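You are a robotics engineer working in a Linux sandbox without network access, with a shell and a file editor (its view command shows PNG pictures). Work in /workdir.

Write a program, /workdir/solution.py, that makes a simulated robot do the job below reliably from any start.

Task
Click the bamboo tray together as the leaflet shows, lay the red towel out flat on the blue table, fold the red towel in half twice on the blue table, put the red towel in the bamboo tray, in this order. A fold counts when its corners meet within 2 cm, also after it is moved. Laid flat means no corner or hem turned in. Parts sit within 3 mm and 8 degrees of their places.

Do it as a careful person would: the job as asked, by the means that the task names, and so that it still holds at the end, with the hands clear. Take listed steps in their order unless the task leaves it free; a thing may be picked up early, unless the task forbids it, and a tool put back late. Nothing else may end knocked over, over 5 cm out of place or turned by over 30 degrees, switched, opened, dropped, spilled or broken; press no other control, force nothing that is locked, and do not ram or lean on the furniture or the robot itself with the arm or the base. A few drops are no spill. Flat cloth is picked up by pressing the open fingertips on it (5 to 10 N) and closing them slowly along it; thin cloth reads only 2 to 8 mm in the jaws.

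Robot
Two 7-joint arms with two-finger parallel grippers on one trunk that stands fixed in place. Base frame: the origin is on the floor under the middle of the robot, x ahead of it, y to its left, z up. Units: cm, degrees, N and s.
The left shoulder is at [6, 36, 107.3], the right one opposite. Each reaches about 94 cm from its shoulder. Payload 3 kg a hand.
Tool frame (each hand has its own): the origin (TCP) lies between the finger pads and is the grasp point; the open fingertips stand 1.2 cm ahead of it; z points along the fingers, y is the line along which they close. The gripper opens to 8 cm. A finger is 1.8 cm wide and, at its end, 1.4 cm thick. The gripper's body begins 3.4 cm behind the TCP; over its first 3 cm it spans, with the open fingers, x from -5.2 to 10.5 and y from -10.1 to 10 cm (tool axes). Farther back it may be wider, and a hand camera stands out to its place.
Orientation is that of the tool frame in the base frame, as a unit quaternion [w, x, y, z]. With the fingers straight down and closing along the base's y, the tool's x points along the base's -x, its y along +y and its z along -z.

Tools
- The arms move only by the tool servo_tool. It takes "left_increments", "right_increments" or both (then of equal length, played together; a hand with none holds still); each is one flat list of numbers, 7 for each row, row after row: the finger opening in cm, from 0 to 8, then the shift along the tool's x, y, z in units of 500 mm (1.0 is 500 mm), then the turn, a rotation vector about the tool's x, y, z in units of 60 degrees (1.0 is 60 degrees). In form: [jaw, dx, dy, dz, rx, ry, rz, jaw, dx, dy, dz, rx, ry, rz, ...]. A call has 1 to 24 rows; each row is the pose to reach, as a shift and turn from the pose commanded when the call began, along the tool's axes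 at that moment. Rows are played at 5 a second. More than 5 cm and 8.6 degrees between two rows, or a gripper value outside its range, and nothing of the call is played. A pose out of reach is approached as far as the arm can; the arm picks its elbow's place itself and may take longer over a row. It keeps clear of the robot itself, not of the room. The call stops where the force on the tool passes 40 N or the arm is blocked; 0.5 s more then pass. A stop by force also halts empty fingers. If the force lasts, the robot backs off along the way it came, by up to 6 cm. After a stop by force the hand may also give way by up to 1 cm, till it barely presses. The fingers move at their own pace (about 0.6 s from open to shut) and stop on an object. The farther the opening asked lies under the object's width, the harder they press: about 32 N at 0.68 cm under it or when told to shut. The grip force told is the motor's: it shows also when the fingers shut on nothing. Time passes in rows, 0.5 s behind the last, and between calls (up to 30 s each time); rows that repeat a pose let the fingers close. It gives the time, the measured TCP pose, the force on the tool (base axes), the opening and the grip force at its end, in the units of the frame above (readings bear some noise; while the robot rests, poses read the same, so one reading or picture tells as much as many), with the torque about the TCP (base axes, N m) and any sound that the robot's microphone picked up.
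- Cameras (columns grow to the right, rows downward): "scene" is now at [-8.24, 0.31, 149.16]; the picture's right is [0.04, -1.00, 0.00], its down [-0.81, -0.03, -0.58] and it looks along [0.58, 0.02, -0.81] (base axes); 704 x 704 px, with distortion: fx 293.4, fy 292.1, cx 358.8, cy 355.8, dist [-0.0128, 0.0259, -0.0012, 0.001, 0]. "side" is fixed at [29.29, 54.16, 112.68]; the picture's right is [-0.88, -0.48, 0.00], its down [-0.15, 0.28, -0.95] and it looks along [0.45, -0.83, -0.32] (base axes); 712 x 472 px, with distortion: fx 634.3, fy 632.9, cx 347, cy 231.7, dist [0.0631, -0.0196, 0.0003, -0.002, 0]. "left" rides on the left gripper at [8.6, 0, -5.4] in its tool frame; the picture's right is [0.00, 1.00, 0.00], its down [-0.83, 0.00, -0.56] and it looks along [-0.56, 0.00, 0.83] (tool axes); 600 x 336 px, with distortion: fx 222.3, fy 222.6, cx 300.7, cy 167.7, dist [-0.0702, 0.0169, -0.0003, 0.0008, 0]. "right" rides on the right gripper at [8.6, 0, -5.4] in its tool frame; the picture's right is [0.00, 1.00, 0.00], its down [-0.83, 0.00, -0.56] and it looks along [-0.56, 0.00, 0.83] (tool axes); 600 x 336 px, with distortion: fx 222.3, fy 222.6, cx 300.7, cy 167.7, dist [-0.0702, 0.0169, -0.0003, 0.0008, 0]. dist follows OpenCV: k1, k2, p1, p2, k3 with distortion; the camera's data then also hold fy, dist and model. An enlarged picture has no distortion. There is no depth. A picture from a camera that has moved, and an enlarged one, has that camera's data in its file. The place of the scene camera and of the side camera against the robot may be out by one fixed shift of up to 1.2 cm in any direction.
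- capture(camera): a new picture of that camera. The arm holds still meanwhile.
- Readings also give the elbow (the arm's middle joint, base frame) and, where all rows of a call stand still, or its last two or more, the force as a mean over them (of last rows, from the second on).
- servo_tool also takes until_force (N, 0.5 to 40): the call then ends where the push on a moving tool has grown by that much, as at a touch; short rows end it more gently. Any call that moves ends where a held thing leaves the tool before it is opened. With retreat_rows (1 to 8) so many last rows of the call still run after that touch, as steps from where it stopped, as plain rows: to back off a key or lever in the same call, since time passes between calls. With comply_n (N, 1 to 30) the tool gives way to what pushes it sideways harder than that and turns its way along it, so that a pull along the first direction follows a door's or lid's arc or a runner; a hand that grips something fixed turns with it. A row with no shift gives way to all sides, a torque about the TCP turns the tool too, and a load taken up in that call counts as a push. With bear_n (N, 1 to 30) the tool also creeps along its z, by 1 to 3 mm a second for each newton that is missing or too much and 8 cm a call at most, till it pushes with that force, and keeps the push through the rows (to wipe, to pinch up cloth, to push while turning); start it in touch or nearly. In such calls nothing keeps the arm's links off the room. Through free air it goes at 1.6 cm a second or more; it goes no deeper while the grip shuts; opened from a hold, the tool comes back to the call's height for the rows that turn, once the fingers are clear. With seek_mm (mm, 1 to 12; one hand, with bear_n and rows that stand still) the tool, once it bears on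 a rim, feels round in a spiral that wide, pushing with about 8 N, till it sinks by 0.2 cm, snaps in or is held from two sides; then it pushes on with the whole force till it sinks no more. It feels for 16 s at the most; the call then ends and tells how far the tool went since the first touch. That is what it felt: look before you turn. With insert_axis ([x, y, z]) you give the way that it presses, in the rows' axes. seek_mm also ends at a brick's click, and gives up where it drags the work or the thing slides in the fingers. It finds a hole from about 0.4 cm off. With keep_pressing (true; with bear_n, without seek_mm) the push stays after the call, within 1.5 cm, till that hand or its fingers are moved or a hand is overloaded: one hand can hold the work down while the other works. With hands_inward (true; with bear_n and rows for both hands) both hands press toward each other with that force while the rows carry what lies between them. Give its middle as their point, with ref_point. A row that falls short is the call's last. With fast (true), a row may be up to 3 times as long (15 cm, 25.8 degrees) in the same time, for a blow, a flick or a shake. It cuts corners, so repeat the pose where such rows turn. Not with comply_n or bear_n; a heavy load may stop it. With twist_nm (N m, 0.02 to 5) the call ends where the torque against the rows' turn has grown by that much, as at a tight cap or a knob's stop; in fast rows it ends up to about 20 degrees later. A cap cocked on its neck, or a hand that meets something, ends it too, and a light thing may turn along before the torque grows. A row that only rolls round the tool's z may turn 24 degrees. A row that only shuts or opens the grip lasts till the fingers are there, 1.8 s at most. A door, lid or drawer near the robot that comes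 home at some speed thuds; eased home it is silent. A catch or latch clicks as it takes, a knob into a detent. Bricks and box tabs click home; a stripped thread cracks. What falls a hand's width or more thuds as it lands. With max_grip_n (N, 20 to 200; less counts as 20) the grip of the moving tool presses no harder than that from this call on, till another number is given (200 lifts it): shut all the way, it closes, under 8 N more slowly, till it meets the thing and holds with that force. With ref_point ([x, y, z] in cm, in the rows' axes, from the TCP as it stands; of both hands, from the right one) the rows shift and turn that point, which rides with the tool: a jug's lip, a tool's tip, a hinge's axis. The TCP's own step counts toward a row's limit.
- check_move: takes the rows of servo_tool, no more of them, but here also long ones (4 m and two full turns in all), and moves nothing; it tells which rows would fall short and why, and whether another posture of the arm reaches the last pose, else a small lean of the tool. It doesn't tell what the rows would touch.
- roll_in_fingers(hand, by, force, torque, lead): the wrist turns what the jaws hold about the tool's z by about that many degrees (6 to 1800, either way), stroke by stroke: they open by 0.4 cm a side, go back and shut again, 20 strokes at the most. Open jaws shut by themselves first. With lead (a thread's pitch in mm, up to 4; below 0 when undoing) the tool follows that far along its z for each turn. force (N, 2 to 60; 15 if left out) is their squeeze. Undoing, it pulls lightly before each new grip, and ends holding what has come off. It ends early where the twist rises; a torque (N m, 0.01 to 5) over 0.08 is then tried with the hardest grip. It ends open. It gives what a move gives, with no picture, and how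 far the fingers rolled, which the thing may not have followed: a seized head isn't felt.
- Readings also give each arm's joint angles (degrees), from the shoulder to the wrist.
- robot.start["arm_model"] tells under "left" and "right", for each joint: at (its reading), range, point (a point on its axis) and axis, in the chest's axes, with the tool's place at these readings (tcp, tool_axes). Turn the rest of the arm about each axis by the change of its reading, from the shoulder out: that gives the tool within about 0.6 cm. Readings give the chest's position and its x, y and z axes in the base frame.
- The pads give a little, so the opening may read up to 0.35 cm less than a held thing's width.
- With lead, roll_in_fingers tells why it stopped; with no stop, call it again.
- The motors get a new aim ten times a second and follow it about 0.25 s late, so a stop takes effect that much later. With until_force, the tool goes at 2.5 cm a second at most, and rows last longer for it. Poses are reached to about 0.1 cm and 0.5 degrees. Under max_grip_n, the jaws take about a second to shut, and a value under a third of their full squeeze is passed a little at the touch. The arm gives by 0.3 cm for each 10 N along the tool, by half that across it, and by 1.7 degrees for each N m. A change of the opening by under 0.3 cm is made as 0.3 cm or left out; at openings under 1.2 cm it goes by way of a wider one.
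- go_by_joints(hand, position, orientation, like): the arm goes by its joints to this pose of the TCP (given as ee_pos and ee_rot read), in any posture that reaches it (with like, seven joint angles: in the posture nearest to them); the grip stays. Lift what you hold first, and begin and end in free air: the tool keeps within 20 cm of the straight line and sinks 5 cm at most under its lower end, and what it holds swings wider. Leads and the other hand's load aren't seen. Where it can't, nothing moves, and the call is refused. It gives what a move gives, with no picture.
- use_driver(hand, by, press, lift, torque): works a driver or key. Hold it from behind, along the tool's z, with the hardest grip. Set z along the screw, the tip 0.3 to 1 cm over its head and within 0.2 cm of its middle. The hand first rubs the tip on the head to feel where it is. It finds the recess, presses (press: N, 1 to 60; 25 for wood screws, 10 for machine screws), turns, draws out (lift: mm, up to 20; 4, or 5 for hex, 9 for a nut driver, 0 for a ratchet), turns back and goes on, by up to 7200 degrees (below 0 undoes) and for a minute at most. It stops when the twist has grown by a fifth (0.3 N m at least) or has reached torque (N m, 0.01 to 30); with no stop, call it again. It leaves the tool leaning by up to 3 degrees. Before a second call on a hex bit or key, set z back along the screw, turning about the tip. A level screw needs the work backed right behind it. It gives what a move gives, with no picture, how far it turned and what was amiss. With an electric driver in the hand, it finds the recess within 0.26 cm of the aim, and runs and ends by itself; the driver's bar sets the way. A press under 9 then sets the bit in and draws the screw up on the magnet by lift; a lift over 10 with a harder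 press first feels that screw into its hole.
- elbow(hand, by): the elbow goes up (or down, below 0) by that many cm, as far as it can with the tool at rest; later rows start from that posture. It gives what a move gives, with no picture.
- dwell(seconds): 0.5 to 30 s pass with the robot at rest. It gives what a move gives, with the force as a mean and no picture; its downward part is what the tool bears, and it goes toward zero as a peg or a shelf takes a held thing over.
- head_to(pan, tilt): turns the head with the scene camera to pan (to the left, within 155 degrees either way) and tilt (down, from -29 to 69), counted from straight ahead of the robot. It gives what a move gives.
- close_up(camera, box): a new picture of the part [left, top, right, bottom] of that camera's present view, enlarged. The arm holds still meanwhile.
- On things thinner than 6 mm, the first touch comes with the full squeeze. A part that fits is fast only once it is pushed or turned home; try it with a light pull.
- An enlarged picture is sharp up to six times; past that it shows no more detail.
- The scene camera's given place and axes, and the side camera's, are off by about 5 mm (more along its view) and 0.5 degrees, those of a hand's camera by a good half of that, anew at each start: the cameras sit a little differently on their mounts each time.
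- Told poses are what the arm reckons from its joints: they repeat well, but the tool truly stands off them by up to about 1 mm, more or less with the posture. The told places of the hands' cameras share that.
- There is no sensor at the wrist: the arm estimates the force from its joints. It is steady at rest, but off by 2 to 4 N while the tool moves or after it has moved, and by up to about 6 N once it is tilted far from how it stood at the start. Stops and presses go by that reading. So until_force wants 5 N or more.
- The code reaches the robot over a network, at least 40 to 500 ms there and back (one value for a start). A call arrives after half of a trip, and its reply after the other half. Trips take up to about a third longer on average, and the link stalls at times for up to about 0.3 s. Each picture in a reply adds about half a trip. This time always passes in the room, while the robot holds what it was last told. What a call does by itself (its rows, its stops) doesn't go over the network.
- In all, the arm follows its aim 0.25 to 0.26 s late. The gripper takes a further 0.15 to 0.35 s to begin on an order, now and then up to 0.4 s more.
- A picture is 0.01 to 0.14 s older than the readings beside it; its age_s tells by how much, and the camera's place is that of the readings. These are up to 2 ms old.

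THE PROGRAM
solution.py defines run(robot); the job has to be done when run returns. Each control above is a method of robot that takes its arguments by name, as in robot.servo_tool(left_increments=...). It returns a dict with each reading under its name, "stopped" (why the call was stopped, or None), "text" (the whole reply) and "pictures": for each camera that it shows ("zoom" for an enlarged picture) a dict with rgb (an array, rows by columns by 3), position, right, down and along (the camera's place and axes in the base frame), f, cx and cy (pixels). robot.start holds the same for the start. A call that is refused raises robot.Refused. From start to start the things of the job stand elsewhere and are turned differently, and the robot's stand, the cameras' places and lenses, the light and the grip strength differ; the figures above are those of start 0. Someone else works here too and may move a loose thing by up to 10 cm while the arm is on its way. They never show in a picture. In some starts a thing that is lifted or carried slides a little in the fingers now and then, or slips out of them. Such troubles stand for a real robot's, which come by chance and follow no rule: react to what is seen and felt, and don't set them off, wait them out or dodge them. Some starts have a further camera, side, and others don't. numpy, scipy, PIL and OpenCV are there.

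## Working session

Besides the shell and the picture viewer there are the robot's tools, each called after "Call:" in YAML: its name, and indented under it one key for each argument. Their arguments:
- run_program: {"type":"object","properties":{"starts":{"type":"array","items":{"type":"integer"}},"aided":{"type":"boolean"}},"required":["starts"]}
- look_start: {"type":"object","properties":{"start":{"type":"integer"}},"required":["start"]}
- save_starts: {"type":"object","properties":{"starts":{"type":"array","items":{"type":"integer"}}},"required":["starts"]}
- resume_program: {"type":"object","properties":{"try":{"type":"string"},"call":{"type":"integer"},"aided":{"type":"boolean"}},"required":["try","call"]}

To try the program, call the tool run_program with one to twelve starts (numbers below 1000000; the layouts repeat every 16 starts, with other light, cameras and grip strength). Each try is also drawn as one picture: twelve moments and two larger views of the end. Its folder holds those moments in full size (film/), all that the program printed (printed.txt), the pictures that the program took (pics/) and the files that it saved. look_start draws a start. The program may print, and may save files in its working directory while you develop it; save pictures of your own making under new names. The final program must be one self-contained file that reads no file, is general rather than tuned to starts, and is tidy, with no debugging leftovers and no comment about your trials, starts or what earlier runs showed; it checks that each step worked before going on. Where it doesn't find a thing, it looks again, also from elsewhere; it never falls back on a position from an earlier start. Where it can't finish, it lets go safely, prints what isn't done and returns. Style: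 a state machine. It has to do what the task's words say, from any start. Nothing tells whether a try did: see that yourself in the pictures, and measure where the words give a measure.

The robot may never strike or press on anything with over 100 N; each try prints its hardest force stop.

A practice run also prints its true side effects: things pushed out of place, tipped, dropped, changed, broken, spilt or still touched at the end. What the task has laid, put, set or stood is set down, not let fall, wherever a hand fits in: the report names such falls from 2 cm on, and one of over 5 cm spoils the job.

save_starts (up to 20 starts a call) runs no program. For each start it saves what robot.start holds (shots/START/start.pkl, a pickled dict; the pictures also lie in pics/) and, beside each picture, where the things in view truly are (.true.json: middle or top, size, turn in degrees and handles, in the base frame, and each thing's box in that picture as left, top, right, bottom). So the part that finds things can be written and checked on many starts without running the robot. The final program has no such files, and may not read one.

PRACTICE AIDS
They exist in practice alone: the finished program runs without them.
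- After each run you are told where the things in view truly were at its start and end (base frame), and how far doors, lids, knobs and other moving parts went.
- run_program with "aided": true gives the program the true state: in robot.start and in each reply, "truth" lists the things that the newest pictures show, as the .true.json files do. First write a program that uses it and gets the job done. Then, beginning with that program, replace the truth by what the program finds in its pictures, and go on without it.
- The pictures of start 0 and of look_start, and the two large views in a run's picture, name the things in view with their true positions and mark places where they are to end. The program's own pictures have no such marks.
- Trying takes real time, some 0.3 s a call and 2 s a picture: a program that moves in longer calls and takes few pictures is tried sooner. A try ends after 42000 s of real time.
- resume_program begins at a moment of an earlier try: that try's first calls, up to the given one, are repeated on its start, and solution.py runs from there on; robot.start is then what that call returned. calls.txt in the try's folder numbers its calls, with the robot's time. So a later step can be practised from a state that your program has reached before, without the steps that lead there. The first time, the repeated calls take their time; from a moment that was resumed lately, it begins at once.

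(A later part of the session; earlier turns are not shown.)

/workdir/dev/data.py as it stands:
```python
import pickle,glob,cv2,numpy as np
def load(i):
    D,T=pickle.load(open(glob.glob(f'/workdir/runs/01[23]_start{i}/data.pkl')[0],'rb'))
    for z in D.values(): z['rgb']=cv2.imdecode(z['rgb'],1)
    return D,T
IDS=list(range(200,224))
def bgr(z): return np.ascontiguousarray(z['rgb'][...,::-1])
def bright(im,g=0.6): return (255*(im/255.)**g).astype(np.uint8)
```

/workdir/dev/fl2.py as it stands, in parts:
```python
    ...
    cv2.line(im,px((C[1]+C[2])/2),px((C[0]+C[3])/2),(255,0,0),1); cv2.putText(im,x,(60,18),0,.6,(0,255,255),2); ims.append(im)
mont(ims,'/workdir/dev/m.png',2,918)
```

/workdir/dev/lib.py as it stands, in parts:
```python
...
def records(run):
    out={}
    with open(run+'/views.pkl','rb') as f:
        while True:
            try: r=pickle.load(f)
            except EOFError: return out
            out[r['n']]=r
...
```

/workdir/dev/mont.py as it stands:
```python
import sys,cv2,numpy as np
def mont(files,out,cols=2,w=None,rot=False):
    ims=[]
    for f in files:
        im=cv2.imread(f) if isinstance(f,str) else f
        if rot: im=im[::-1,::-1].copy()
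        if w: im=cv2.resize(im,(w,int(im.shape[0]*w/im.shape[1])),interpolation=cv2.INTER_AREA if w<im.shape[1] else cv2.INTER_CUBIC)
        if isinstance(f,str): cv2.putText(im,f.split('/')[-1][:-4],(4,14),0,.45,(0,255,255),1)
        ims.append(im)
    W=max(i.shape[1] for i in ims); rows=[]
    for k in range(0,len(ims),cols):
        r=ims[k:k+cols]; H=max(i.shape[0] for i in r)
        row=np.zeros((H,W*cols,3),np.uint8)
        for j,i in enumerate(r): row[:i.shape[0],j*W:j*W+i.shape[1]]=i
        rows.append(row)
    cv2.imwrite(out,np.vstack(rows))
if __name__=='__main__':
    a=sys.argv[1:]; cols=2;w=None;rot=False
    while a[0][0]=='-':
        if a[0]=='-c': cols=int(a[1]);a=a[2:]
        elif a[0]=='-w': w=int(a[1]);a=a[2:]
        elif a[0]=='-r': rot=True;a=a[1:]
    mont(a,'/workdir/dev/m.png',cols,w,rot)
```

```bash
cd /workdir; for s in 322 324 326 327 329 330 331 333 335 340 345 351; do grep -A2 "  out " runs/035_start$s/log.txt | head -3 | cut -c1-200 | sed "s/^/$s /"; done
```

```text
322  352.9   out 40 2.50 [69.2  17.21 88.14] tail [43.87 19.91 74.  ] [42.5 -5.  74. ] [68.7, 18.2, 90.7, 44.2, 19.7, 74.3, 44.1, 19.6, 74.1, 68.8, 18.5, 90.4] 90.70 0.41 GAPS [29.5, 29.7, 0.2, 0.4, 29.4,
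322  354.5    peek 41 [array([61.42, 17.07, 88.4 ]), array([60.22, -3.06, 88.41])] [60.6, 18.1, 90.9, 44.3, 19.7, 74.3, 44.2, 19.6, 74.1, 60.8, 18.4, 90.7] 90.90 0.30 GAPS [23.3, 23.5, 0.2, 0.4, 23.3, 23.
322  356.9    tail 42 [46.2, 18.9, 83.3, 44.3, 19.7, 74.3, 44.2, 19.6, 74.1, 46.4, 19.2, 83.2] 83.30 0.25 GAPS [9.2, 9.4, 0.2, 0.4, 9.2, 9.4]
324  543.2   out 55 2.50 [64.15 13.66 87.85] tail [38.66 17.16 74.  ] [38.41 -7.41 74.  ] [38.7, 17.2, 74.1, 63.9, 14.9, 89.7, 63.8, 14.5, 90.0, 39.1, 16.9, 74.3] 90.00 0.39 GAPS [29.7, 29.8, 0.5, 0.5, 29
324  545.1    peek 56 [array([56.39, 15.08, 88.56]), array([56.11, -4.92, 88.49])] [38.3, 17.1, 74.1, 55.8, 16.3, 90.4, 55.7, 15.9, 90.6, 38.7, 16.9, 74.3] 90.60 0.31 GAPS [23.9, 24.0, 0.5, 0.5, 23.5, 23.
324  548.1    tail 57 [38.2, 17.1, 74.1, 41.5, 16.6, 82.7, 41.3, 16.3, 82.9, 38.6, 16.9, 74.3] 82.90 0.25 GAPS [9.2, 9.4, 0.4, 0.5, 8.9, 9.0]
327  517.2   out 53 2.50 [64.38 13.57 88.08] tail [39.   17.22 74.  ] [38.47 -7.2  74.  ] [38.9, 17.1, 74.1, 64.0, 14.9, 90.2, 63.8, 14.6, 90.7, 39.4, 17.3, 74.4] 90.70 0.39 GAPS [29.9, 30.0, 0.6, 0.6, 29
327  519.1    peek 54 [array([56.63, 14.9 , 88.52]), array([56.2 , -5.3 , 88.55])] [38.6, 17.1, 74.1, 56.0, 16.2, 90.6, 55.8, 15.9, 91.0, 39.0, 17.3, 74.4] 91.00 0.30 GAPS [24.0, 24.1, 0.5, 0.5, 23.5, 23.
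327  521.7    tail 55 [38.5, 17.1, 74.1, 41.6, 16.7, 82.9, 41.3, 16.4, 83.3, 38.9, 17.3, 74.4] 83.30 0.24 GAPS [9.3, 9.6, 0.6, 0.5, 8.9, 9.3]
329  528.3   out 57 2.50 [68.87 16.93 87.94] tail [41.81 19.96 74.  ] [42.52 -4.92 74.  ] [42.1, 18.9, 74.5, 68.7, 18.4, 88.4, 68.5, 18.1, 89.9, 43.7, 20.0, 74.1] 89.90 0.41 GAPS [30.0, 30.6, 1.5, 2.0, 28
329  530.3    peek 58 [array([59.56, 18.64, 88.54]), array([60.13, -1.31, 88.55])] [41.4, 18.7, 74.5, 59.3, 20.1, 88.9, 58.9, 19.8, 90.5, 43.0, 20.0, 74.1] 90.50 0.32 GAPS [23.0, 23.7, 1.7, 2.1, 22.0, 22.
329  533.0    tail 59 [41.3, 18.7, 74.5, 45.2, 19.7, 81.4, 44.5, 19.4, 82.8, 42.9, 19.9, 74.1] 82.80 0.26 GAPS [8.0, 8.9, 1.6, 2.0, 7.7, 8.9]
330  575.2   out 58 2.50 [69.02 16.52 87.91] tail [42.81 17.75 74.  ] [43.32 -7.14 74.  ] [68.6, 17.9, 90.5, 43.9, 17.7, 74.1, 42.6, 16.1, 74.3, 68.7, 17.9, 89.2] 90.50 0.39 GAPS [29.6, 30.7, 2.1, 1.3, 29
330  577.7    peek 59 [array([60.59, 16.24, 88.4 ]), array([60.98, -3.82, 88.38])] [59.7, 17.5, 91.0, 43.9, 17.8, 74.1, 42.6, 16.1, 74.3, 60.1, 17.6, 89.7] 91.00 0.30 GAPS [23.1, 23.9, 2.1, 1.4, 22.5, 23.
330  580.4    tail 60 [45.2, 17.3, 83.5, 43.9, 17.8, 74.1, 42.6, 16.1, 74.3, 45.8, 17.4, 82.2] 83.50 0.25 GAPS [9.5, 9.6, 2.1, 1.4, 8.3, 8.6]
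331  508.3   out 57 2.50 [68.95 17.01 87.97] tail [43.34 20.12 74.  ] [43.01 -4.31 74.  ] [43.6, 20.1, 74.1, 68.7, 18.5, 89.3, 68.6, 17.4, 89.8, 44.1, 19.7, 74.3] 89.80 0.38 GAPS [29.4, 29.6, 1.2, 0.7, 28
331  509.9    peek 58 [array([60.98, 18.  , 88.48]), array([60.78, -2.19, 88.41])] [43.4, 20.1, 74.1, 60.6, 19.5, 89.8, 60.4, 18.5, 90.2, 43.9, 19.7, 74.3] 90.30 0.30 GAPS [23.3, 23.5, 1.1, 0.7, 22.8, 22.
331  512.5    tail 59 [43.3, 20.1, 74.1, 46.3, 19.8, 82.3, 46.0, 18.8, 82.7, 43.8, 19.7, 74.3] 82.80 0.24 GAPS [8.7, 9.1, 1.1, 0.7, 8.4, 8.7]
333  502.7   out 51 2.50 [69.14 16.97 87.97] tail [43.83 20.   74.  ] [43.58 -4.3  74.  ] [43.9, 20.2, 74.1, 68.8, 18.4, 89.8, 68.7, 17.7, 90.0, 44.3, 19.7, 74.3] 90.10 0.39 GAPS [29.5, 29.6, 0.7, 0.7, 29
333  504.6    peek 52 [array([61.43, 17.94, 88.44]), array([61.29, -2.41, 88.38])] [43.8, 20.2, 74.1, 60.9, 19.4, 90.3, 60.8, 18.7, 90.4, 44.2, 19.7, 74.3] 90.40 0.32 GAPS [23.6, 23.6, 0.7, 0.7, 23.1, 23.
333  507.3    tail 53 [43.7, 20.2, 74.1, 46.6, 19.6, 82.8, 46.5, 18.9, 82.9, 44.1, 19.7, 74.3] 82.90 0.25 GAPS [9.2, 9.3, 0.7, 0.7, 8.9, 9.0]
335  571.2   out 55 2.50 [68.79 17.1  88.08] tail [41.85 19.   74.  ] [42.99 -5.73 74.  ] [42.1, 17.6, 74.1, 68.6, 18.1, 88.8, 68.5, 18.1, 90.0, 43.6, 18.6, 74.1] 90.40 0.40 GAPS [30.3, 30.8, 1.2, 1.8, 29
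335  573.2    peek 56 [array([59.56, 17.99, 88.43]), array([60.57, -2.26, 88.54])] [41.6, 17.5, 74.1, 59.3, 19.0, 89.2, 59.0, 19.0, 90.3, 43.2, 18.6, 74.1] 90.90 0.30 GAPS [23.3, 23.8, 1.1, 1.9, 22.1, 22.
335  575.9    tail 57 [41.5, 17.5, 74.1, 45.2, 18.4, 81.7, 44.7, 18.4, 82.7, 43.1, 18.6, 74.1] 83.10 0.25 GAPS [8.5, 9.2, 1.1, 1.9, 7.9, 8.7]
340  518.0   out 49 2.50 [63.92 13.19 87.88] tail [38.35 15.75 74.  ] [38.63 -8.69 74.  ] [38.6, 15.8, 74.1, 63.7, 14.7, 89.6, 63.6, 14.1, 89.9, 39.0, 15.5, 74.3] 90.00 0.39 GAPS [29.5, 29.6, 0.7, 0.5, 29
340  520.2    peek 50 [array([56.05, 14.04, 88.48]), array([56.27, -6.32, 88.5 ])] [38.4, 15.8, 74.1, 55.6, 15.5, 90.1, 55.4, 15.0, 90.4, 38.8, 15.5, 74.3] 90.40 0.31 GAPS [23.5, 23.6, 0.6, 0.5, 23.1, 23.
340  523.2    tail 51 [38.4, 15.8, 74.1, 41.2, 15.6, 82.6, 41.0, 15.0, 82.8, 38.8, 15.5, 74.3] 82.80 0.25 GAPS [9.0, 9.1, 0.7, 0.5, 8.6, 8.8]
351  626.2   out 62 2.50 [69.04 17.1  88.03] tail [42.61 19.73 74.  ] [43.09 -5.03 74.  ] [42.9, 19.3, 74.3, 68.7, 18.6, 89.7, 68.6, 18.2, 90.2, 43.7, 19.7, 74.1] 90.20 0.40 GAPS [30.1, 30.2, 0.6, 0.9, 29
351  627.8    peek 63 [array([60.29, 18.31, 88.5 ]), array([60.78, -2.18, 88.44])] [42.5, 19.3, 74.3, 59.7, 19.7, 90.1, 59.6, 19.3, 90.7, 43.3, 19.7, 74.1] 90.70 0.31 GAPS [23.4, 23.7, 0.7, 0.9, 22.9, 23.
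351  630.2    tail 64 [42.5, 19.3, 74.3, 45.4, 19.3, 82.5, 45.2, 18.9, 83.1, 43.3, 19.7, 74.1] 83.10 0.25 GAPS [8.7, 9.2, 0.7, 0.9, 8.7, 9.2]
```

```bash
cd /workdir/dev; cat lib.py | head -40; cat > q1.py <<'E'
from lib import *
ims=[]
for s,n in ((322,40),(322,41),(324,55),(324,56),(329,57),(329,58),(335,55),(335,56)):
    r=records(f'/workdir/runs/035_start{s}')[n]; im=bright(cv2.imdecode(r['pic']['rgb'],1)[...,::-1],.7).copy()
    im=cv2.resize(im,(500,460)); cv2.putText(im,f'{s}:{n}',(4,18),0,.6,(0,255,255),2); ims.append(im)
mont(ims,'/workdir/dev/m.png',4,500)
E
python3 q1.py
```

```text
import glob,sys,os
sys.path.insert(0,'/workdir/dev')
for _f in sorted(glob.glob('/workdir/src/[a-y]_*.py')): exec(compile(open(_f).read(),_f,'exec'))
from data import *
from mont import mont
def thing(T,name): return [t for t in T if t['name']==name and ('centre' in t or name=='blue table')]
NAMES={'board':'back board','block':'name block','rail':'black side rail'}
np.set_printoptions(precision=2,suppress=True,linewidth=200)
def draw(v,items,k=1,g=0.7):
    im=cv2.resize(bright(v.rgb[...,::-1],g),None,fx=k,fy=k,interpolation=cv2.INTER_CUBIC)
    for sh,pose in items:
        _,uv,_,w=v.outline(sh,pose)
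        for p,ww in zip(uv,w): cv2.circle(im,tuple(np.round(((p+.5)*k-.5)*16).astype(int)),12,(0,255,0) if ww>.9 else (0,200,255),-1,cv2.LINE_AA,4)
    return im
def crop(v,im,pt,r,k=1):
    c=v.project(np.array(pt,float))*k; s=r*v.scale(np.array(pt,float))*k
    return cv2.getRectSubPix(im,(int(2*s),int(2*s)),tuple(map(float,c)))
import pickle
def lastrun(start=None):
    return sorted(glob.glob('/workdir/runs/*_start%s'%('*' if start is None else start)))[-1]
def records(run):
    out={}
    with open(run+'/views.pkl','rb') as f:
        while True:
            try: r=pickle.load(f)
            except EOFError: return out
            out[r['n']]=r
def view_of(r,error=None):
    z=dict(r['pic']); z['rgb']=cv2.imdecode(z['rgb'],1); v=View(z,r['error'] if error is None else error,r['tint']); v.truth=r['truth']; v.n=r['n']; return v
def log(*a): print(*['%.2f'%x if isinstance(x,(float,np.floating)) else x for x in a])
exec(open('/workdir/dev/devtools.py').read().split('DEVNAMES')[0].join(['','']) if 0 else 'DEVNAMES'+open('/workdir/dev/devtools.py').read().split('DEVNAMES',1)[1])
def held_records(run):
    H={}
    with open(run+'/held.pkl','rb') as f:
        while True:
            try: h=pickle.load(f); H[h[0]]=h
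            except EOFError: return H
class FakeArms:
    def __init__(s,r): s.r=r
    def pose(s,h): return s.r['pose'][h]
```

View /workdir/dev/m.png

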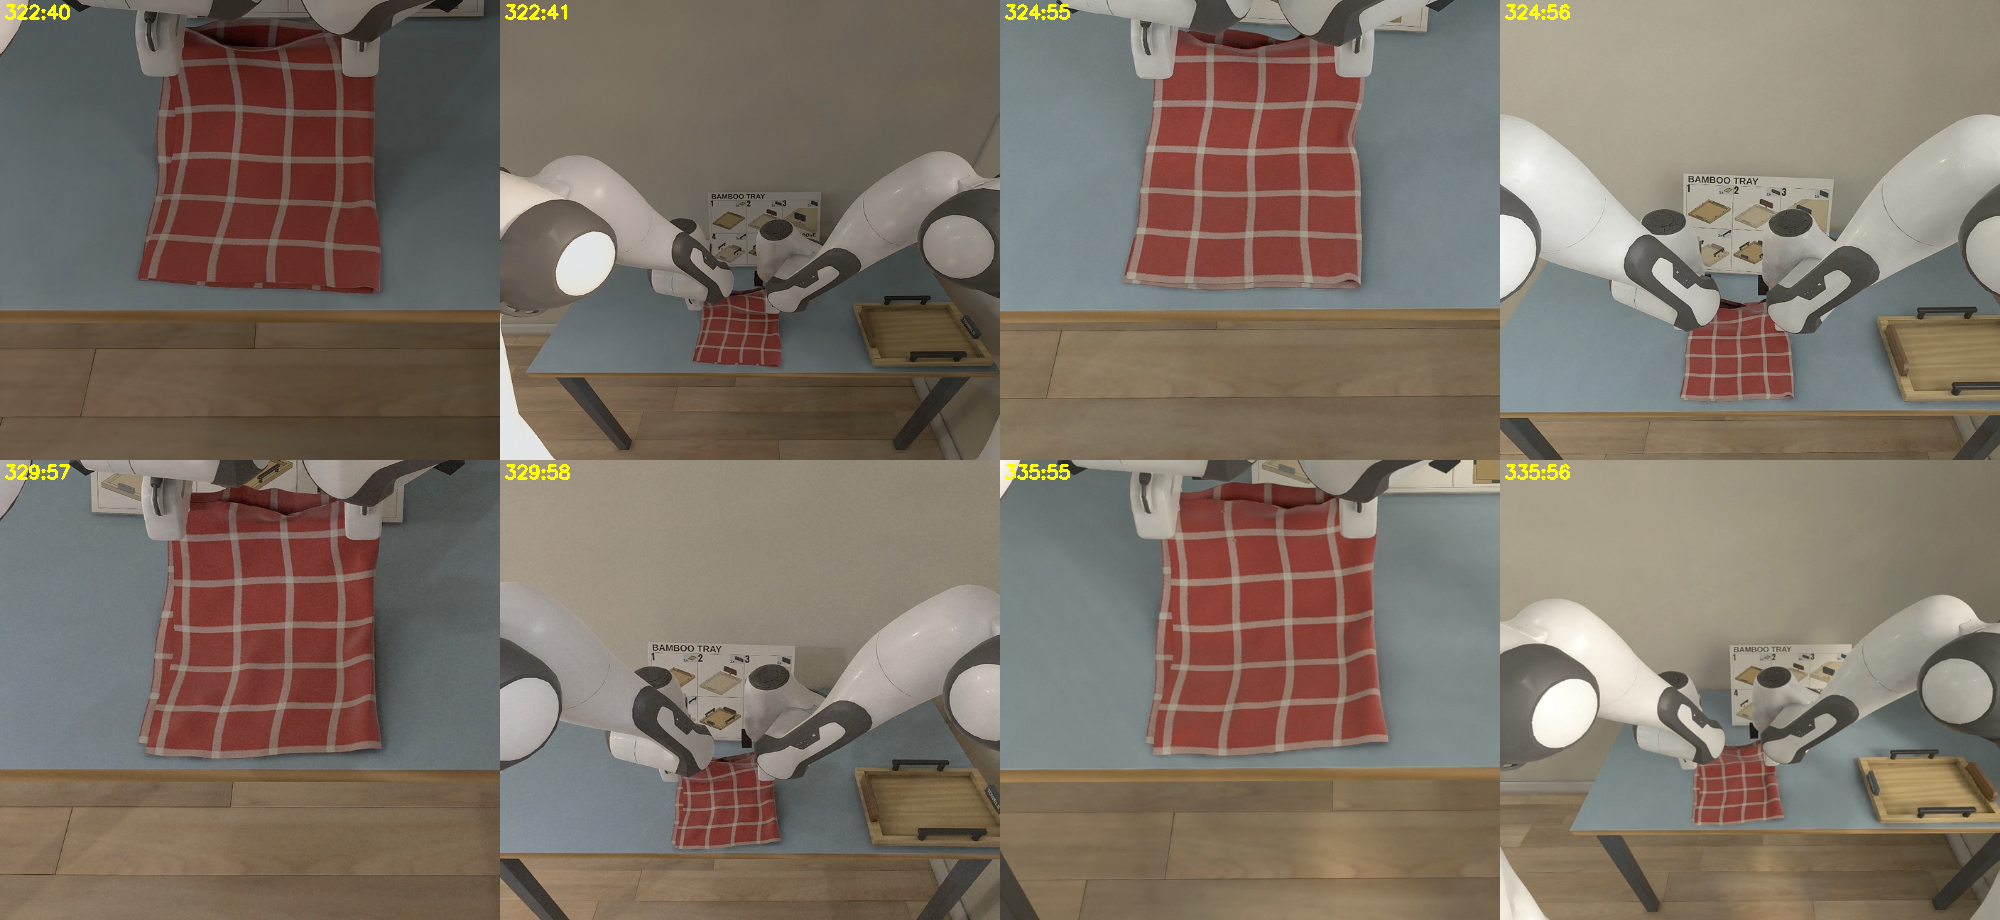

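```bash
cd /workdir; for s in 322 324 326 327 329 330 331 333 335 340 345 351; do echo "== $s"; grep -B5 -A4 "  lay " runs/035_start$s/log.txt | grep -v "peek\|seen\|towel " | head -8 | cut -c1-420; done
```

```text
== 322
== 324
 416.6      ! joints [] [] [('left', [33.08, 12.68, 87.13], [33, -8, 14, 165, -110, 31, 61]), ('right', [33.08, -7.7, 87.12], [18, -3, 35, 159, -102, 34, 58])]
 417.8      ! joints [] [] [('left', [33.03, 12.65, 87.14], [33, -8, 14, 165, -110, 31, 61]), ('right', [33.04, -7.72, 87.14], [18, -3, 35, 159, -102, 34, 58])]
 425.4   clamped [(0.19, array([-0.9, -1.9,  0.3])), (1.04, array([ 2.8,  0.6, -2. ]))] [35.68 17.95 74.58]
 431.4   lay Hold([54.87 -6.   75.01] way 0 span 30.9 (0, 180) lean [-20.  -0. -20.   0.]) [-0. -1. -0.]
 439.7   there ([18.4, 40.5, 137.21], [-43, 11, 39, 86, -8, 74, -184]) ([17.48, -12.12, 126.39], [62, 40, 8, 58, 6, 32, 62])
 458.3      ! joints [] [] [('left', [35.02, 50.03, 107.99], [7, -48, -29, 155, -22, 71, -6]), ('right', [34.9, -49.95, 108.07], [116, 51, -147, 154, 26, 73, -49])]
 463.8      ! joints [] [] [('left', [35.0, 50.03, 108.02], [7, -48, -28, 154, -22, 71, -6]), ('right', [35.01, -50.0, 108.04], [-26, -42, 0, 155, 0, 67, -26])]
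== 326
 387.4     check left hand would fall short: row 11, 12 (row 11: joint 1, 2 at its end (1 is at the shoulder); short by 7.6 cm and 5.0 degrees; another posture of the arm reaches the last pose)
 387.4     check left hand would fall short: row 11, 12 (row 11: joint 1, 2 at its end (1 is at the shoulder); short by 5.4 cm and 4.0 degrees; another posture of the arm reaches the last pose)
 387.4     check left hand would fall short: row 11, 12 (row 11: joint 1, 2 at its end (1 is at the shoulder); short by 9.4 cm and 6.0 degrees; another posture of the arm reaches the last pose)
 387.4   lay Hold([59.68 33.   75.2 ] way 0 span 31.4 (0, 180) lean [ -0.   0.   0. -21.]) [0. 1. 0.]
 393.0   there ([25.69, 19.59, 127.49], [41, 37, -3, 73, 7, 0, -147]) ([-2.89, -56.7, 130.98], [59, -57, -21, 165, 58, -11, -30])
 400.6      ! {} ['right hand out of reach, approached as far as the arm can: row 23 (row 23: joint 1, 2 at its end (1 is at the '] [('left', array([2.32, 1.6 ])), ('right', array([3.16, 3.86]))] [('left', [75.48, 21.02, 87.52], [18, 41, -7, 89, 6, 49, -172]), ('right', [43.88, 19.72, 87.78], [164, -99, -92, 110, -103, 62, 94])]
 401.4      ! {} ['right hand out of reach, approached as far as the arm can: row 1 (row 1: joint 1, 2 at its end (1 is at the sh'] [('left', array([14.78,  1.17])), ('right', array([17.22,  8.39]))] [('left', [75.47, 22.19, 86.48], [19, 42, -9, 89, 8, 49, -173]), ('right', [43.8, 19.75, 87.81], [164, -99, -92, 110, -103, 62, 94])]
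 401.4 TROUBLE the hands do not get through with the towel
== 327
 389.9      ! joints [] [] [('left', [33.1, 12.63, 87.15], [34, -8, 13, 165, -110, 32, 61]), ('right', [33.1, -7.73, 87.1], [-31, -50, 91, 166, -45, -12, 26])]
 392.6      ! joints [] [] [('left', [33.11, 12.63, 87.14], [34, -8, 13, 165, -110, 32, 61]), ('right', [33.08, -7.73, 87.19], [22, -3, 30, 160, -102, 34, 58])]
 399.4   clamped [(0.2, array([-0.2, -0.8,  1.2])), (0.2, array([0.3, 1.9, 2. ]))] [35.73 18.13 74.57]
 405.3   lay Hold([54.94 -6.   75.01] way 0 span 31.3 (0, 180) lean [-20.  -0. -20.   0.]) [-0. -1. -0.]
 413.6   there ([17.89, 40.31, 137.4], [-44, 10, 40, 88, -7, 71, -184]) ([17.29, -12.53, 127.02], [61, 38, 9, 60, 2, 30, 65])
 432.1      ! joints [] [] [('left', [34.99, 50.03, 108.0], [6, -48, -28, 155, -22, 71, -6]), ('right', [34.77, -49.97, 108.03], [116, 51, -147, 154, 26, 74, -50])]
 439.0      ! joints [] [] [('left', [34.97, 50.03, 108.01], [6, -48, -28, 155, -22, 71, -6]), ('right', [35.06, -49.98, 108.0], [-26, -42, 0, 155, 0, 67, -26])]
== 329
 403.8     check left hand would fall short: row 11, 12 (row 11: joint 1, 2 at its end (1 is at the shoulder); short by 7.2 cm and 5.0 degrees; another posture of the arm reaches the last pose)
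right hand would fall short: row 6 (row 6: the arm would meet the other arm; short by 2.6 cm and 3.0 degrees; another posture of the arm reaches the last
 403.8     check right hand would fall short: row 6 (row 6: the arm would meet the other arm; short by 5.7 cm and 7.0 degrees; another posture of the arm reaches the last pose)
 403.8     check left hand would fall short: row 11, 12 (row 11: joint 1, 2 at its end (1 is at the shoulder); short by 9.5 cm and 7.0 degrees; another posture of the arm reaches the last pose)
 403.8   lay Hold([59.49 33.   75.2 ] way 0 span 31.2 (0, 180) lean [ -0.   0.   0. -21.]) [0. 1. 0.]
 410.6   there ([25.7, 19.83, 127.7], [40, 37, -2, 74, 7, 0, -148]) ([-14.37, -38.79, 132.7], [13, -53, 12, 159, 99, 24, -53])
== 330
 364.4   clamped [(0.21, array([-0.2, -1.3,  4.7])), (0.21, array([-1.9,  0.2,  0.7]))] [40.55 18.27 74.75]
 370.0     check left hand would fall short: row 11, 12 (row 11: joint 1, 2 at its end (1 is at the shoulder); short by 7.8 cm and 5.0 degrees; another posture of the arm reaches the last pose)
right hand would fall short: row 6 (row 6: the arm would meet the other arm; short by 2.6 cm and 3.0 degrees; another posture of the arm reaches the last
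 370.0   lay Hold([59.7  -4.   75.01] way 0 span 31.2 (0, 180) lean [-20.  -0. -20.   0.]) [-0. -1. -0.]
 376.7      ! {} ['stopped in row 22 (left hand): the arm was blocked (arm near the other arm); the commanded pose is now the mea'] [('right', array([1.25, 2.34]))] [('left', [74.52, 46.96, 123.84], [15, 12, -27, 88, 7, 58, -190]), ('right', [43.26, 45.37, 123.3], [52, 49, 26, 48, -28, 33, 74])]
 376.7   there ([19.99, 36.2, 136.81], [15, 12, -27, 88, 7, 58, -190]) ([20.6, -11.11, 122.59], [52, 49, 26, 48, -28, 33, 74])
 395.1      ! joints [] [] [('left', [34.83, 49.95, 107.9], [12, -51, -33, 154, -26, 73, -2]), ('right', [34.99, -50.06, 107.99], [-26, -42, 0, 155, 0, 67, -26])]
--
== 331
 391.8      ! joints [] [] [('left', [37.66, 12.82, 87.13], [37, -3, 3, 160, -116, 30, 61]), ('right', [37.78, -7.49, 87.15], [2, 2, 44, 154, -107, 34, 56])]
 393.2      ! joints [] [] [('left', [37.66, 12.81, 87.13], [37, -3, 3, 160, -116, 30, 61]), ('right', [37.67, -7.58, 87.14], [20, 2, 27, 154, -107, 33, 56])]
 399.8   clamped [(0.19, array([0. , 0.1, 3. ])), (0.19, array([ 0.3, -1.1,  5.5]))] [40.41 18.16 74.77]
 405.3   lay Hold([59.53 -6.   75.01] way 0 span 31.1 (0, 180) lean [-20.  -0. -20.   0.]) [-0. -1. -0.]
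 411.8   there ([19.39, 37.18, 136.99], [0, 10, -9, 89, 2, 57, -188]) ([18.19, -11.21, 124.69], [63, 43, 4, 54, -6, 28, 67])
 432.1      ! joints [] [] [('left', [35.13, 50.18, 107.72], [-3, -45, -21, 155, -16, 68, -12]), ('right', [35.0, -50.04, 108.07], [-26, -42, 0, 156, 0, 67, -26])]
== 333
 383.8      ! joints [] [] [('left', [37.89, 12.76, 87.21], [36, -3, 4, 160, -116, 30, 60]), ('right', [37.89, -7.49, 87.09], [-13, 4, 59, 154, -108, 35, 56])]
 385.7      ! joints [] [] [('left', [37.88, 12.76, 87.21], [36, -3, 4, 160, -116, 30, 60]), ('right', [37.89, -7.57, 87.12], [8, 2, 39, 154, -107, 34, 56])]
 392.8   clamped [(0.18, array([-1.8,  1.9,  0.5])), (0.18, array([ 1.9,  0. , -0.6]))] [40.48 18.2  74.62]
 398.6   lay Hold([59.74 -6.   75.01] way 0 span 31.1 (0, 180) lean [-20.  -0. -20.   0.]) [-0. -1. -0.]
 405.2   there ([19.6, 37.2, 136.91], [0, 10, -8, 89, 2, 57, -188]) ([18.99, -11.08, 124.01], [60, 45, 9, 52, -11, 28, 70])
 427.5      ! joints [] [] [('left', [35.01, 50.05, 107.83], [-2, -45, -21, 155, -16, 69, -12]), ('right', [34.98, -49.99, 107.99], [-26, -42, 0, 156, 0, 67, -26])]
== 335
 452.2     check left hand would fall short: row 11, 12 (row 11: joint 1, 2 at its end (1 is at the shoulder); short by 7.3 cm and 5.0 degrees; another posture of the arm reaches the last pose)
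right hand would fall short: row 6 (row 6: the arm would meet the other arm; short by 2.6 cm and 3.0 degrees; another posture of the arm reaches the last
 452.2     check left hand would fall short: row 11, 12 (row 11: joint 1, 2 at its end (1 is at the shoulder); short by 4.9 cm and 4.0 degrees; another posture of the arm reaches the last pose)
right hand would fall short: row 6 (row 6: the arm would meet the other arm; short by 1.6 cm and 2.0 degrees; another posture of the arm reaches the last
 452.2     check left hand would fall short: row 11, 12 (row 11: joint 1, 2 at its end (1 is at the shoulder); short by 9.5 cm and 7.0 degrees; another posture of the arm reaches the last pose)
 452.2   lay Hold([59.4 33.  75.2] way 0 span 31.1 (0, 180) lean [ -0.   0.   0. -21.]) [0. 1. 0.]
 458.7   there ([25.81, 20.09, 127.78], [39, 36, -1, 74, 3, 0, -144]) ([-10.71, -46.19, 133.51], [32, -51, 0, 158, 95, 10, -56])
== 340
 384.9      ! joints [] [] [('left', [32.7, 12.66, 87.15], [35, -8, 13, 166, -109, 32, 61]), ('right', [32.82, -7.69, 87.23], [20, -3, 34, 160, -100, 34, 58])]
 386.0      ! joints [] [] [('left', [32.74, 12.66, 87.14], [35, -8, 13, 166, -109, 32, 61]), ('right', [32.74, -7.7, 87.12], [20, -3, 34, 160, -101, 34, 58])]
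 393.1   clamped [(0.18, array([-2. , -0.8,  3. ])), (0.21, array([-3.4,  1.5,  2.2]))] [35.44 18.02 74.61]
 399.4   lay Hold([54.6  -6.   75.01] way 0 span 31.2 (0, 180) lean [-20.  -0. -20.   0.]) [-0. -1. -0.]
 407.4   there ([18.43, 40.69, 137.09], [-45, 11, 42, 86, -8, 74, -183]) ([17.4, -12.19, 126.48], [62, 40, 9, 58, 6, 32, 63])
 427.1      ! joints [] [] [('left', [35.01, 50.01, 108.0], [7, -48, -28, 154, -22, 71, -6]), ('right', [35.0, -49.94, 108.06], [114, 52, -145, 154, 28, 74, -51])]
 433.5      ! joints [] [] [('left', [35.01, 50.0, 108.02], [7, -48, -28, 155, -22, 71, -6]), ('right', [34.97, -50.03, 108.0], [-26, -42, 0, 155, 0, 67, -26])]
== 345
 554.6     check left hand would fall short: row 11, 12 (row 11: joint 1, 2 at its end (1 is at the shoulder); short by 7.8 cm and 5.0 degrees; another posture of the arm reaches the last pose)
right hand would fall short: row 6 (row 6: the arm would meet the other arm; short by 0.8 cm and 1.0 degrees; another posture of the arm reaches the last
 554.6     check left hand would fall short: row 11, 12 (row 11: joint 1, 2 at its end (1 is at the shoulder); short by 5.8 cm and 5.0 degrees; another posture of the arm reaches the last pose)
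right hand would fall short: row 6 (row 6: the arm would meet the other arm; short by 4.9 cm and 6.0 degrees; another posture of the arm reaches the last
 554.6     check left hand would fall short: row 11, 12 (row 11: joint 1, 2 at its end (1 is at the shoulder); short by 9.5 cm and 7.0 degrees; another posture of the arm reaches the last pose)
 554.6   lay Hold([59.82 33.   75.2 ] way 0 span 31.1 (0, 180) lean [ -0.   0.   0. -21.]) [0. 1. 0.]
 561.1   there ([27.09, 21.3, 127.39], [33, 37, 5, 72, -16, 0, -129]) ([-5.91, -51.81, 133.29], [48, -52, -11, 157, 93, -2, -60])
--
== 351
 369.5     check left hand would fall short: row 11, 12 (row 11: joint 1, 2 at its end (1 is at the shoulder); short by 7.2 cm and 5.0 degrees; another posture of the arm reaches the last pose)
right hand would fall short: row 6 (row 6: the arm would meet the other arm; short by 0.8 cm and 1.0 degrees; another posture of the arm reaches the last
 369.5     check left hand would fall short: row 11, 12 (row 11: joint 1, 2 at its end (1 is at the shoulder); short by 4.9 cm and 4.0 degrees; another posture of the arm reaches the last pose)
right hand would fall short: row 6 (row 6: the arm would meet the other arm; short by 1.5 cm and 2.0 degrees; another posture of the arm reaches the last
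 369.5     check left hand would fall short: row 11, 12 (row 11: joint 1, 2 at its end (1 is at the shoulder); short by 9.1 cm and 6.0 degrees; another posture of the arm reaches the last pose)
 369.5   lay Hold([59.64 33.   75.2 ] way 0 span 31.1 (0, 180) lean [ -0.   0.   0. -21.]) [0. 1. 0.]
 375.3   there ([26.01, 20.2, 127.7], [38, 37, 0, 74, 0, 0, -142]) ([-3.21, -56.5, 130.99], [58, -57, -21, 166, 50, -11, -23])
 382.8      ! {} ['right hand out of reach, approached as far as the arm can: row 23 (row 23: joint 1, 2 at its end (1 is at the '] [('left', array([2.27, 1.6 ])), ('right', array([3.24, 4.14]))] [('left', [75.43, 21.12, 87.53], [14, 40, -2, 89, 2, 49, -169]), ('right', [43.86, 19.81, 88.0], [164, -99, -92, 110, -103, 62, 94])]
```

```bash
cd /workdir; for d in runs/033_start* runs/035_start*; do grep -A1 "  towel " $d/log.txt | grep -B1 GAPS | grep -v "^--" | paste - - | awk -v d=${d:5} '{print d, $0}' | sed -E 's/seen.*\] +[0-9.]+ [0-9.]+ GAPS/GAPS/' | cut -c1-170 ; done | awk '$5<0.56 && $5>0.2' | awk '{k=$1 int($5*2.6); if(!(k in s)){s[k]=1; print}}'
```

```text
033_start304  432.3   towel 45 0.51 [24.26 35.75 24.3  35.  ] [3.25 0.88 4.31 3.12] 0.87	 432.3    GAPS [35.4, 36.0, 0.7, 0.6, 34.8, 35.4]
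033_start304  504.3   towel 50 0.27 [23.81 19.25 25.02 18.54] [3.62 4.19 0.62 3.12] 1.32	 504.3    GAPS [1.1, 0.9, 0.2, 0.7, 0.6, 0.5]
033_start305  293.4   towel 37 0.51 [24.01 35.5  24.51 35.25] [2.94 0.5  1.75 1.69] 0.66	 293.4    GAPS [35.6, 36.1, 0.5, 0.8, 34.9, 35.4]
033_start305  353.4   towel 42 0.27 [23.53 18.75 24.52 18.54] [4.94 1.69 1.94 2.62] 0.96	 353.4    GAPS [0.7, 0.9, 0.2, 0.5, 0.4, 0.6]
033_start307  375.9   towel 56 0.51 [24.26 36.   24.31 34.75] [3.81 1.44 5.   0.  ] 0.75	 375.9    GAPS [35.5, 35.5, 0.4, 0.5, 35.3, 35.3]
033_start307  428.1   towel 61 0.27 [24.08 18.75 24.56 18.52] [3.12 1.94 4.19 3.06] 1.20	 428.1    GAPS [0.5, 0.6, 0.4, 0.4, 0.4, 0.8]
033_start308  524.9   towel 54 0.50 [23.26 35.51 24.3  34.75] [2.62 0.06 3.12 4.81] 0.44	 524.9    GAPS [34.9, 35.5, 0.6, 0.5, 34.5, 35.1]
033_start308  578.7   towel 59 0.27 [24.11 19.   25.02 17.77] [2.5  3.69 0.75 2.31] 1.23	 578.7    GAPS [0.5, 0.6, 0.5, 0.5, 0.6, 0.6]
033_start309  448.4   towel 48 0.52 [24.01 36.5  24.56 35.25] [2.   0.94 5.31 3.56] 0.68	 448.4    GAPS [35.6, 36.3, 0.8, 1.1, 34.6, 35.3]
033_start309  509.9   towel 53 0.27 [24.3  17.75 25.56 18.04] [3.12 2.94 1.   2.81] 0.91	 509.9    GAPS [1.2, 1.0, 0.2, 0.8, 0.6, 0.5]
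033_start311  501.5   towel 57 0.51 [23.51 35.26 24.75 34.5 ] [2.94 3.5  2.88 5.62] 0.76	 501.5    GAPS [35.2, 36.0, 0.9, 1.2, 34.4, 35.2]
033_start311  551.6   towel 62 0.28 [23.11 18.11 24.53 19.32] [6.88 1.25 4.88 3.06] 0.15	 551.6    GAPS [2.2, 2.0, 0.6, 2.0, 0.8, 0.8]
033_start313  431.5   towel 51 0.33 [36.31 13.51 31.62 18.99] [ 1.12 11.06  3.5   2.06] 3.95	 431.5    GAPS [4.5, 34.0, 33.7, 27.8, 28.5, 9.7]
033_start314  426.2   towel 46 0.50 [24.25 34.75 24.51 34.25] [2.5  1.88 2.   4.38] 0.75	 426.2    GAPS [35.4, 36.2, 0.9, 1.8, 33.9, 34.7]
033_start314  478.1   towel 51 0.28 [23.38 18.11 24.28 19.48] [6.25 0.12 2.88 0.62] 0.36	 478.1    GAPS [2.0, 1.6, 0.6, 1.8, 0.3, 0.6]
033_start315  514.0   towel 53 0.31 [23.8  17.61 32.1  19.53] [20.12  1.31  8.19  8.06] 2.74	 514.0    GAPS [10.0, 22.3, 22.5, 21.0, 22.1, 4.4]
033_start317  568.8   towel 58 0.52 [24.77 36.75 24.5  35.5 ] [1.94 1.19 5.06 0.5 ] 0.94	 568.8    GAPS [35.2, 35.5, 0.6, 0.9, 34.6, 34.9]
033_start317  627.7   towel 63 0.27 [24.   18.26 24.5  18.5 ] [1.56 3.56 2.62 0.  ] 0.25	 627.7    GAPS [1.2, 1.2, 0.5, 1.2, 1.6, 1.1]
035_start322  312.2   towel 37 0.52 [24.5  36.5  24.55 34.75] [4.44 2.   4.81 3.44] 0.62	 312.2    GAPS [35.6, 36.2, 0.7, 0.8, 34.9, 35.5]
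035_start322  367.0   towel 45 0.29 [23.3  17.25 24.8  20.33] [6.38 3.31 3.94 0.81] 0.03	 367.0    GAPS [3.5, 3.3, 0.2, 1.5, 1.9, 1.8]
035_start324  501.4   towel 52 0.52 [24.01 36.5  23.75 35.5 ] [4.38 1.75 4.62 1.44] 0.95	 501.4    GAPS [35.4, 36.2, 0.9, 1.0, 34.4, 35.2]
035_start324  571.3   towel 61 0.28 [23.77 18.5  23.78 18.75] [4.   3.19 6.   1.69] 0.03	 571.3    GAPS [0.6, 1.0, 0.8, 0.5, 0.9, 1.4]
035_start327  476.3   towel 50 0.52 [24.25 34.75 23.53 35.75] [2.56 1.62 5.44 0.88] 0.23	 476.3    GAPS [35.0, 35.9, 1.0, 0.6, 34.4, 35.3]
035_start327  544.7   towel 59 0.28 [24.02 19.01 23.28 19.25] [2.94 1.38 6.5  4.56] 0.03	 544.7    GAPS [1.3, 2.0, 0.8, 0.4, 1.5, 2.3]
035_start329  482.6   towel 54 0.51 [24.01 35.5  24.75 34.5 ] [3.38 1.19 3.69 4.25] 1.01	 482.6    GAPS [35.1, 36.1, 1.0, 1.3, 34.1, 35.1]
035_start329  547.0   towel 62 0.28 [24.26 19.53 24.53 17.79] [3.44 4.56 0.69 2.94] 0.33	 547.0    GAPS [1.9, 1.4, 1.1, 2.1, 0.7, 1.6]
035_start330  535.3   towel 55 0.52 [24.28 36.25 25.18 34.51] [1.94 4.25 7.75 2.38] 0.70	 535.3    GAPS [35.1, 35.9, 1.3, 1.0, 34.2, 35.0]
035_start330  596.5   towel 64 0.28 [24.55 18.01 24.26 18.75] [1.75 1.44 2.06 2.12] 0.30	 596.5    GAPS [1.9, 1.6, 2.2, 0.6, 1.3, 1.5]
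035_start331  468.4   towel 54 0.51 [23.25 36.25 24.25 36.26] [4.31 0.19 3.12 1.06] 0.75	 468.4    GAPS [34.8, 36.0, 2.0, 1.2, 33.7, 34.9]
035_start331  523.3   towel 62 0.28 [22.75 17.76 24.53 19.04] [6.56 5.56 3.44 0.56] 0.25	 523.3    GAPS [1.4, 1.7, 1.6, 0.7, 1.2, 1.9]
035_start333  461.1   towel 48 0.52 [24.25 35.75 24.02 34.5 ] [5.31 1.88 2.25 7.88] 0.46	 461.1    GAPS [35.0, 35.9, 1.2, 1.1, 33.9, 34.8]
035_start333  518.5   towel 56 0.28 [23.26 17.77 24.81 18.76] [5.69 4.38 2.75 0.5 ] 0.02	 518.5    GAPS [1.2, 1.8, 0.7, 0.6, 1.3, 1.8]
035_start335  531.2   towel 52 0.50 [23.76 35.5  23.75 35.  ] [3.   2.19 4.06 3.44] 0.75	 531.2    GAPS [35.3, 36.1, 0.9, 1.5, 34.0, 34.8]
035_start335  591.2   towel 61 0.28 [24.   19.53 24.3  18.04] [2.62 5.19 1.19 1.06] 0.36	 591.2    GAPS [1.3, 1.4, 0.4, 1.9, 1.3, 1.7]
035_start340  474.8   towel 46 0.52 [24.77 36.25 24.   35.01] [4.56 1.25 3.69 2.19] 0.70	 474.8    GAPS [35.1, 36.0, 1.1, 0.8, 34.3, 35.2]
035_start340  541.0   towel 54 0.28 [23.75 17.75 25.   18.28] [3.81 4.69 4.06 0.19] 0.08	 541.0    GAPS [0.9, 1.5, 0.7, 0.5, 1.2, 1.7]
035_start351  587.1   towel 59 0.51 [24.26 35.5  24.5  34.75] [3.44 2.94 5.12 2.44] 0.75	 587.1    GAPS [35.4, 35.7, 0.4, 1.3, 34.8, 35.1]
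035_start351  644.1   towel 68 0.28 [24.   19.29 23.76 18.78] [1.19 4.25 1.88 0.62] 0.33	 644.1    GAPS [1.0, 0.6, 0.5, 0.9, 1.7, 1.4]
```

```bash
cd /workdir; for s in 324 327 329 330 331 333 335 340 345; do echo "== $s"; awk '/  lay /{f=1} f&&/towel [0-9]|slack|== |option/{print} /== fold/{if(f)exit}' runs/035_start$s/log.txt | head -14 | cut -c1-150; done
```

```text
== 324
 463.8   towel 49 1.01 [48.77 34.51 49.04 35.01] [1.88 2.88 3.81 1.44] 0.59
 463.8   slack [ 0.35 -0.14 -0.16  0.12 -0.62 -0.12] 0 1
 463.8 == fold 4 0
== 327
 439.0   towel 47 1.01 [48.76 34.75 48.76 35.  ] [1.12 0.88 2.19 1.69] 0.63
 439.0   slack [ 0.14 -0.11 -0.36  0.15 -0.61  0.14] 0 1
 439.0 == fold 4 0
== 329
 427.7   towel 50 1.00 [49.   35.5  49.01 34.  ] [1.62 1.5  1.81 1.75] 0.62
 427.7 == drag 4 0
 427.7    option -0.27 Hold([74.49 11.71 74.85] way 91 span 44.0 (90, 90) lean [ -0.  -0. -10.  -0.])
 444.4   towel 51 1.01 [48.5  35.76 49.51 34.75] [2.81 1.12 3.12 1.75] 0.93
 444.4   slack [ 0.4   0.15  0.13  0.11 -0.61 -0.35] 0 1
 444.4 == fold 4 0
== 330
 395.1   towel 43 1.01 [48.75 34.75 48.   35.01] [1.75 1.88 3.44 7.62] 0.44
 395.1   slack [ 0.15 -0.1   0.14  0.15 -0.36  0.12] 0 1
 395.1 == smooth 4 0
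 395.1 == spread 4 0
 395.1    option -6.59 Hold([47.27 17.6  74.7 ] way 90 span 42.8 (0, 180) lean [ 0.  0. -0. -0.])
 431.2   towel 46 0.86 [49.27 30.5  48.25 29.79] [0.31 2.06 3.88 2.44] 0.75
 431.2 == draw_to_edge 4 0
 444.5   towel 47 0.84 [47.75 29.8  49.25 29.  ] [2.   6.   0.5  2.25] 0.82
 444.5 == lay_out 4 0
 481.7   towel 51 0.99 [47.   34.54 49.25 34.25] [1.69 6.38 2.38 2.38] 1.19
 481.7 == drag 4 0
 481.7    option -0.79 Hold([71.95 10.12 74.7 ] way 90 span 44.2 (90, 90) lean [-0.  0. -0.  0.])
 498.0   towel 52 1.02 [48.75 35.25 49.25 35.5 ] [2.   1.88 2.44 0.81] 0.50
 498.0   slack [-0.1  -0.1  -0.36 -0.61 -0.86 -0.35] 0 1
== 331
 432.1   towel 51 1.01 [49.27 34.5  49.26 34.25] [2.88 0.44 2.44 0.81] 0.63
 432.1   slack [-0.14 -0.13 -0.13  0.15 -0.6   0.65] 0 1
 432.1 == fold 4 0
== 333
 427.5   towel 45 1.01 [49.12 34.79 48.63 34.82] [0.19 0.25 3.25 1.81] 0.60
 427.5   slack [-0.04 -0.24  0.01  0.06 -0.71  0.01] 0 1
 427.5 == fold 4 0
== 335
 474.2   towel 48 0.99 [48.75 34.75 48.51 34.25] [1.69 1.75 1.19 2.06] 0.32
 474.2 == drag 4 0
 474.2    option -0.37 Hold([73.77 11.97 74.85] way 91 span 43.5 (90, 90) lean [ -0.  -0. -10.  -0.])
 490.2   towel 49 1.01 [48.25 35.02 49.   35.  ] [3.56 1.25 0.44 2.62] 0.75
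 490.2   slack [ 0.4   0.15 -0.1   0.11 -0.64 -0.12] 0 1
 490.2 == fold 4 0
== 340
 433.5   towel 43 1.01 [49.   35.   48.25 34.75] [1.44 0.75 4.5  4.88] 0.39
 433.5   slack [ 0.14 -0.35  0.15 -0.11 -0.35 -0.11] 0 1
 433.5 == fold 4 0
== 345
 576.5   towel 68 1.00 [49.04 35.36 47.02 36.01] [2.5  0.06 7.94 7.38] 1.96
 576.5   slack [-0.16  0.34  1.11 -0.51 -0.41 -0.13] 0 1
 576.5 == smooth 4 0
 576.5    option 12.94 Hold([76.64 13.12 75.01] way 92 span 45.8 (0, 180) lean [ -0.   0.   1. -20.])
 580.9 == recover 4 0
 594.3 == clear_table 4 0
 594.3   towel 70 1.00 [49.04 35.31 47.77 36.01] [2.62 0.06 2.81 7.12] 1.95
 594.3   slack [-0.16  0.34  1.11 -0.46 -0.63 -0.13] 1 2
 594.3 == smooth 4 0
 594.3    option 27.86 Hold([76.63 13.12 75.01] way 92 span 45.8 (0, 180) lean [ -0.   0.   1. -20.])
 610.5   towel 71 1.00 [49.3  34.81 47.58 34.25] [2.75 0.38 3.31 7.31] 0.72
 610.5   slack [-0.16  0.34  0.52 -0.46 -0.4   0.64] 2 3
 610.5 == spread 4 0
 610.5    option -6.72 Hold([48.14 12.08 74.7 ] way 93 span 43.3 (0, 180) lean [-0.  0.  0. -0.])
```

```bash
cd /workdir/dev; python3 flat.py 035 330:43,51,52 345:68,71 331:51,54 340:43 -w 480; cd ..; grep -A1 "towel 43" runs/035_start330/log.txt | cut -c1-250;  grep -A1 "towel 71\|towel 68" runs/035_start345/log.txt | cut -c1-250; awk '/towel 51/{f=1} f{print} /towel 54/{exit}' runs/035_start331/log.txt | cut -c1-250
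```

```text
 395.1   towel 43 1.01 [48.75 34.75 48.   35.01] [1.75 1.88 3.44 7.62] 0.44
 395.1    seen [42.9  42.   42.65 -6.75 77.4  -6.75 77.9  41.25] true [77.9, 42.1, 74.1, 42.7, 42.1, 74.1, 42.6, -7.2, 74.1, 77.4, -7.3, 74.1] 74.60 1.00
 576.5   towel 68 1.00 [49.04 35.36 47.02 36.01] [2.5  0.06 7.94 7.38] 1.96
 576.5    seen [ 42.52  36.5   44.52 -12.5   79.77  -9.75  78.52  37.25] true [79.3, -10.7, 74.1, 44.4, -12.9, 74.6, 42.0, 36.4, 74.1, 76.2, 36.5, 74.1] 75.80 1.00
--
 610.5   towel 71 1.00 [49.3  34.81 47.58 34.25] [2.75 0.38 3.31 7.31] 0.72
 610.5    seen [ 42.52  36.5   44.77 -12.75  79.52 -10.75  76.77  36.75] true [79.5, -11.0, 74.1, 44.4, -12.9, 74.6, 42.0, 36.4, 74.1, 74.6, 37.4, 74.1] 75.00 1.00
 432.1   towel 51 1.01 [49.27 34.5  49.26 34.25] [2.88 0.44 2.44 0.81] 0.63
 432.1    seen [43.48 40.25 42.23 -9.   76.73 -9.   77.73 40.25] true [77.6, 40.0, 74.4, 42.9, 39.6, 75.5, 42.1, -9.2, 74.1, 76.9, -9.4, 74.1] 75.50 1.00
 432.1   slack [-0.14 -0.13 -0.13  0.15 -0.6   0.65] 0 1
 432.1 == fold 4 0
 432.1   crease Hold([59.36 15.53 74.95] way 0 span 31.2 (180, 180) lean [-19.  -0. -19.  -0.]) bow -0.69
 435.0      ! joints [] [] [('left', [68.02, 35.97, 99.99], [0, 16, 0, 108, 0, 56, 0]), ('right', [35.0, -50.03, 108.07], [-26, -42, 0, 156, 0, 67, -26])]
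 442.3     down [(np.float64(0.21), np.float64(3.1)), (np.float64(0.21), np.float64(5.1))] 
 450.1     bore [(array([75.04, 15.54, 74.49]), np.float64(2.3), 0.27), (array([43.73, 15.58, 74.51]), np.float64(7.0), 0.3)]
 451.5   pinch [('left', array([74.95, 15.58, 75.01]), 0.27, [19, 50, -3]), ('right', array([43.73, 15.54, 75.06]), 0.3, [21, 50, 37])]
 451.5    peek 52 [array([74.95, 15.58, 75.01]), array([43.73, 15.54, 75.06])] [77.8, 37.7, 74.4, 43.0, 37.7, 75.5, 41.8, -7.0, 74.1, 77.0, -7.2, 74.1] 76.30 0.93
 461.1    peek 53 [array([76.53, -4.12, 74.88]), array([44.74, -3.98, 74.88])] [79.3, 18.4, 74.5, 44.6, 18.5, 75.6, 43.3, 17.9, 74.1, 78.3, 18.0, 74.1] 76.20 0.49 GAPS [34.7, 36.0, 2.1, 1.1, 33.7, 35.0]
 468.4   towel 54 0.51 [23.25 36.25 24.25 36.26] [4.31 0.19 3.12 1.06] 0.75
```

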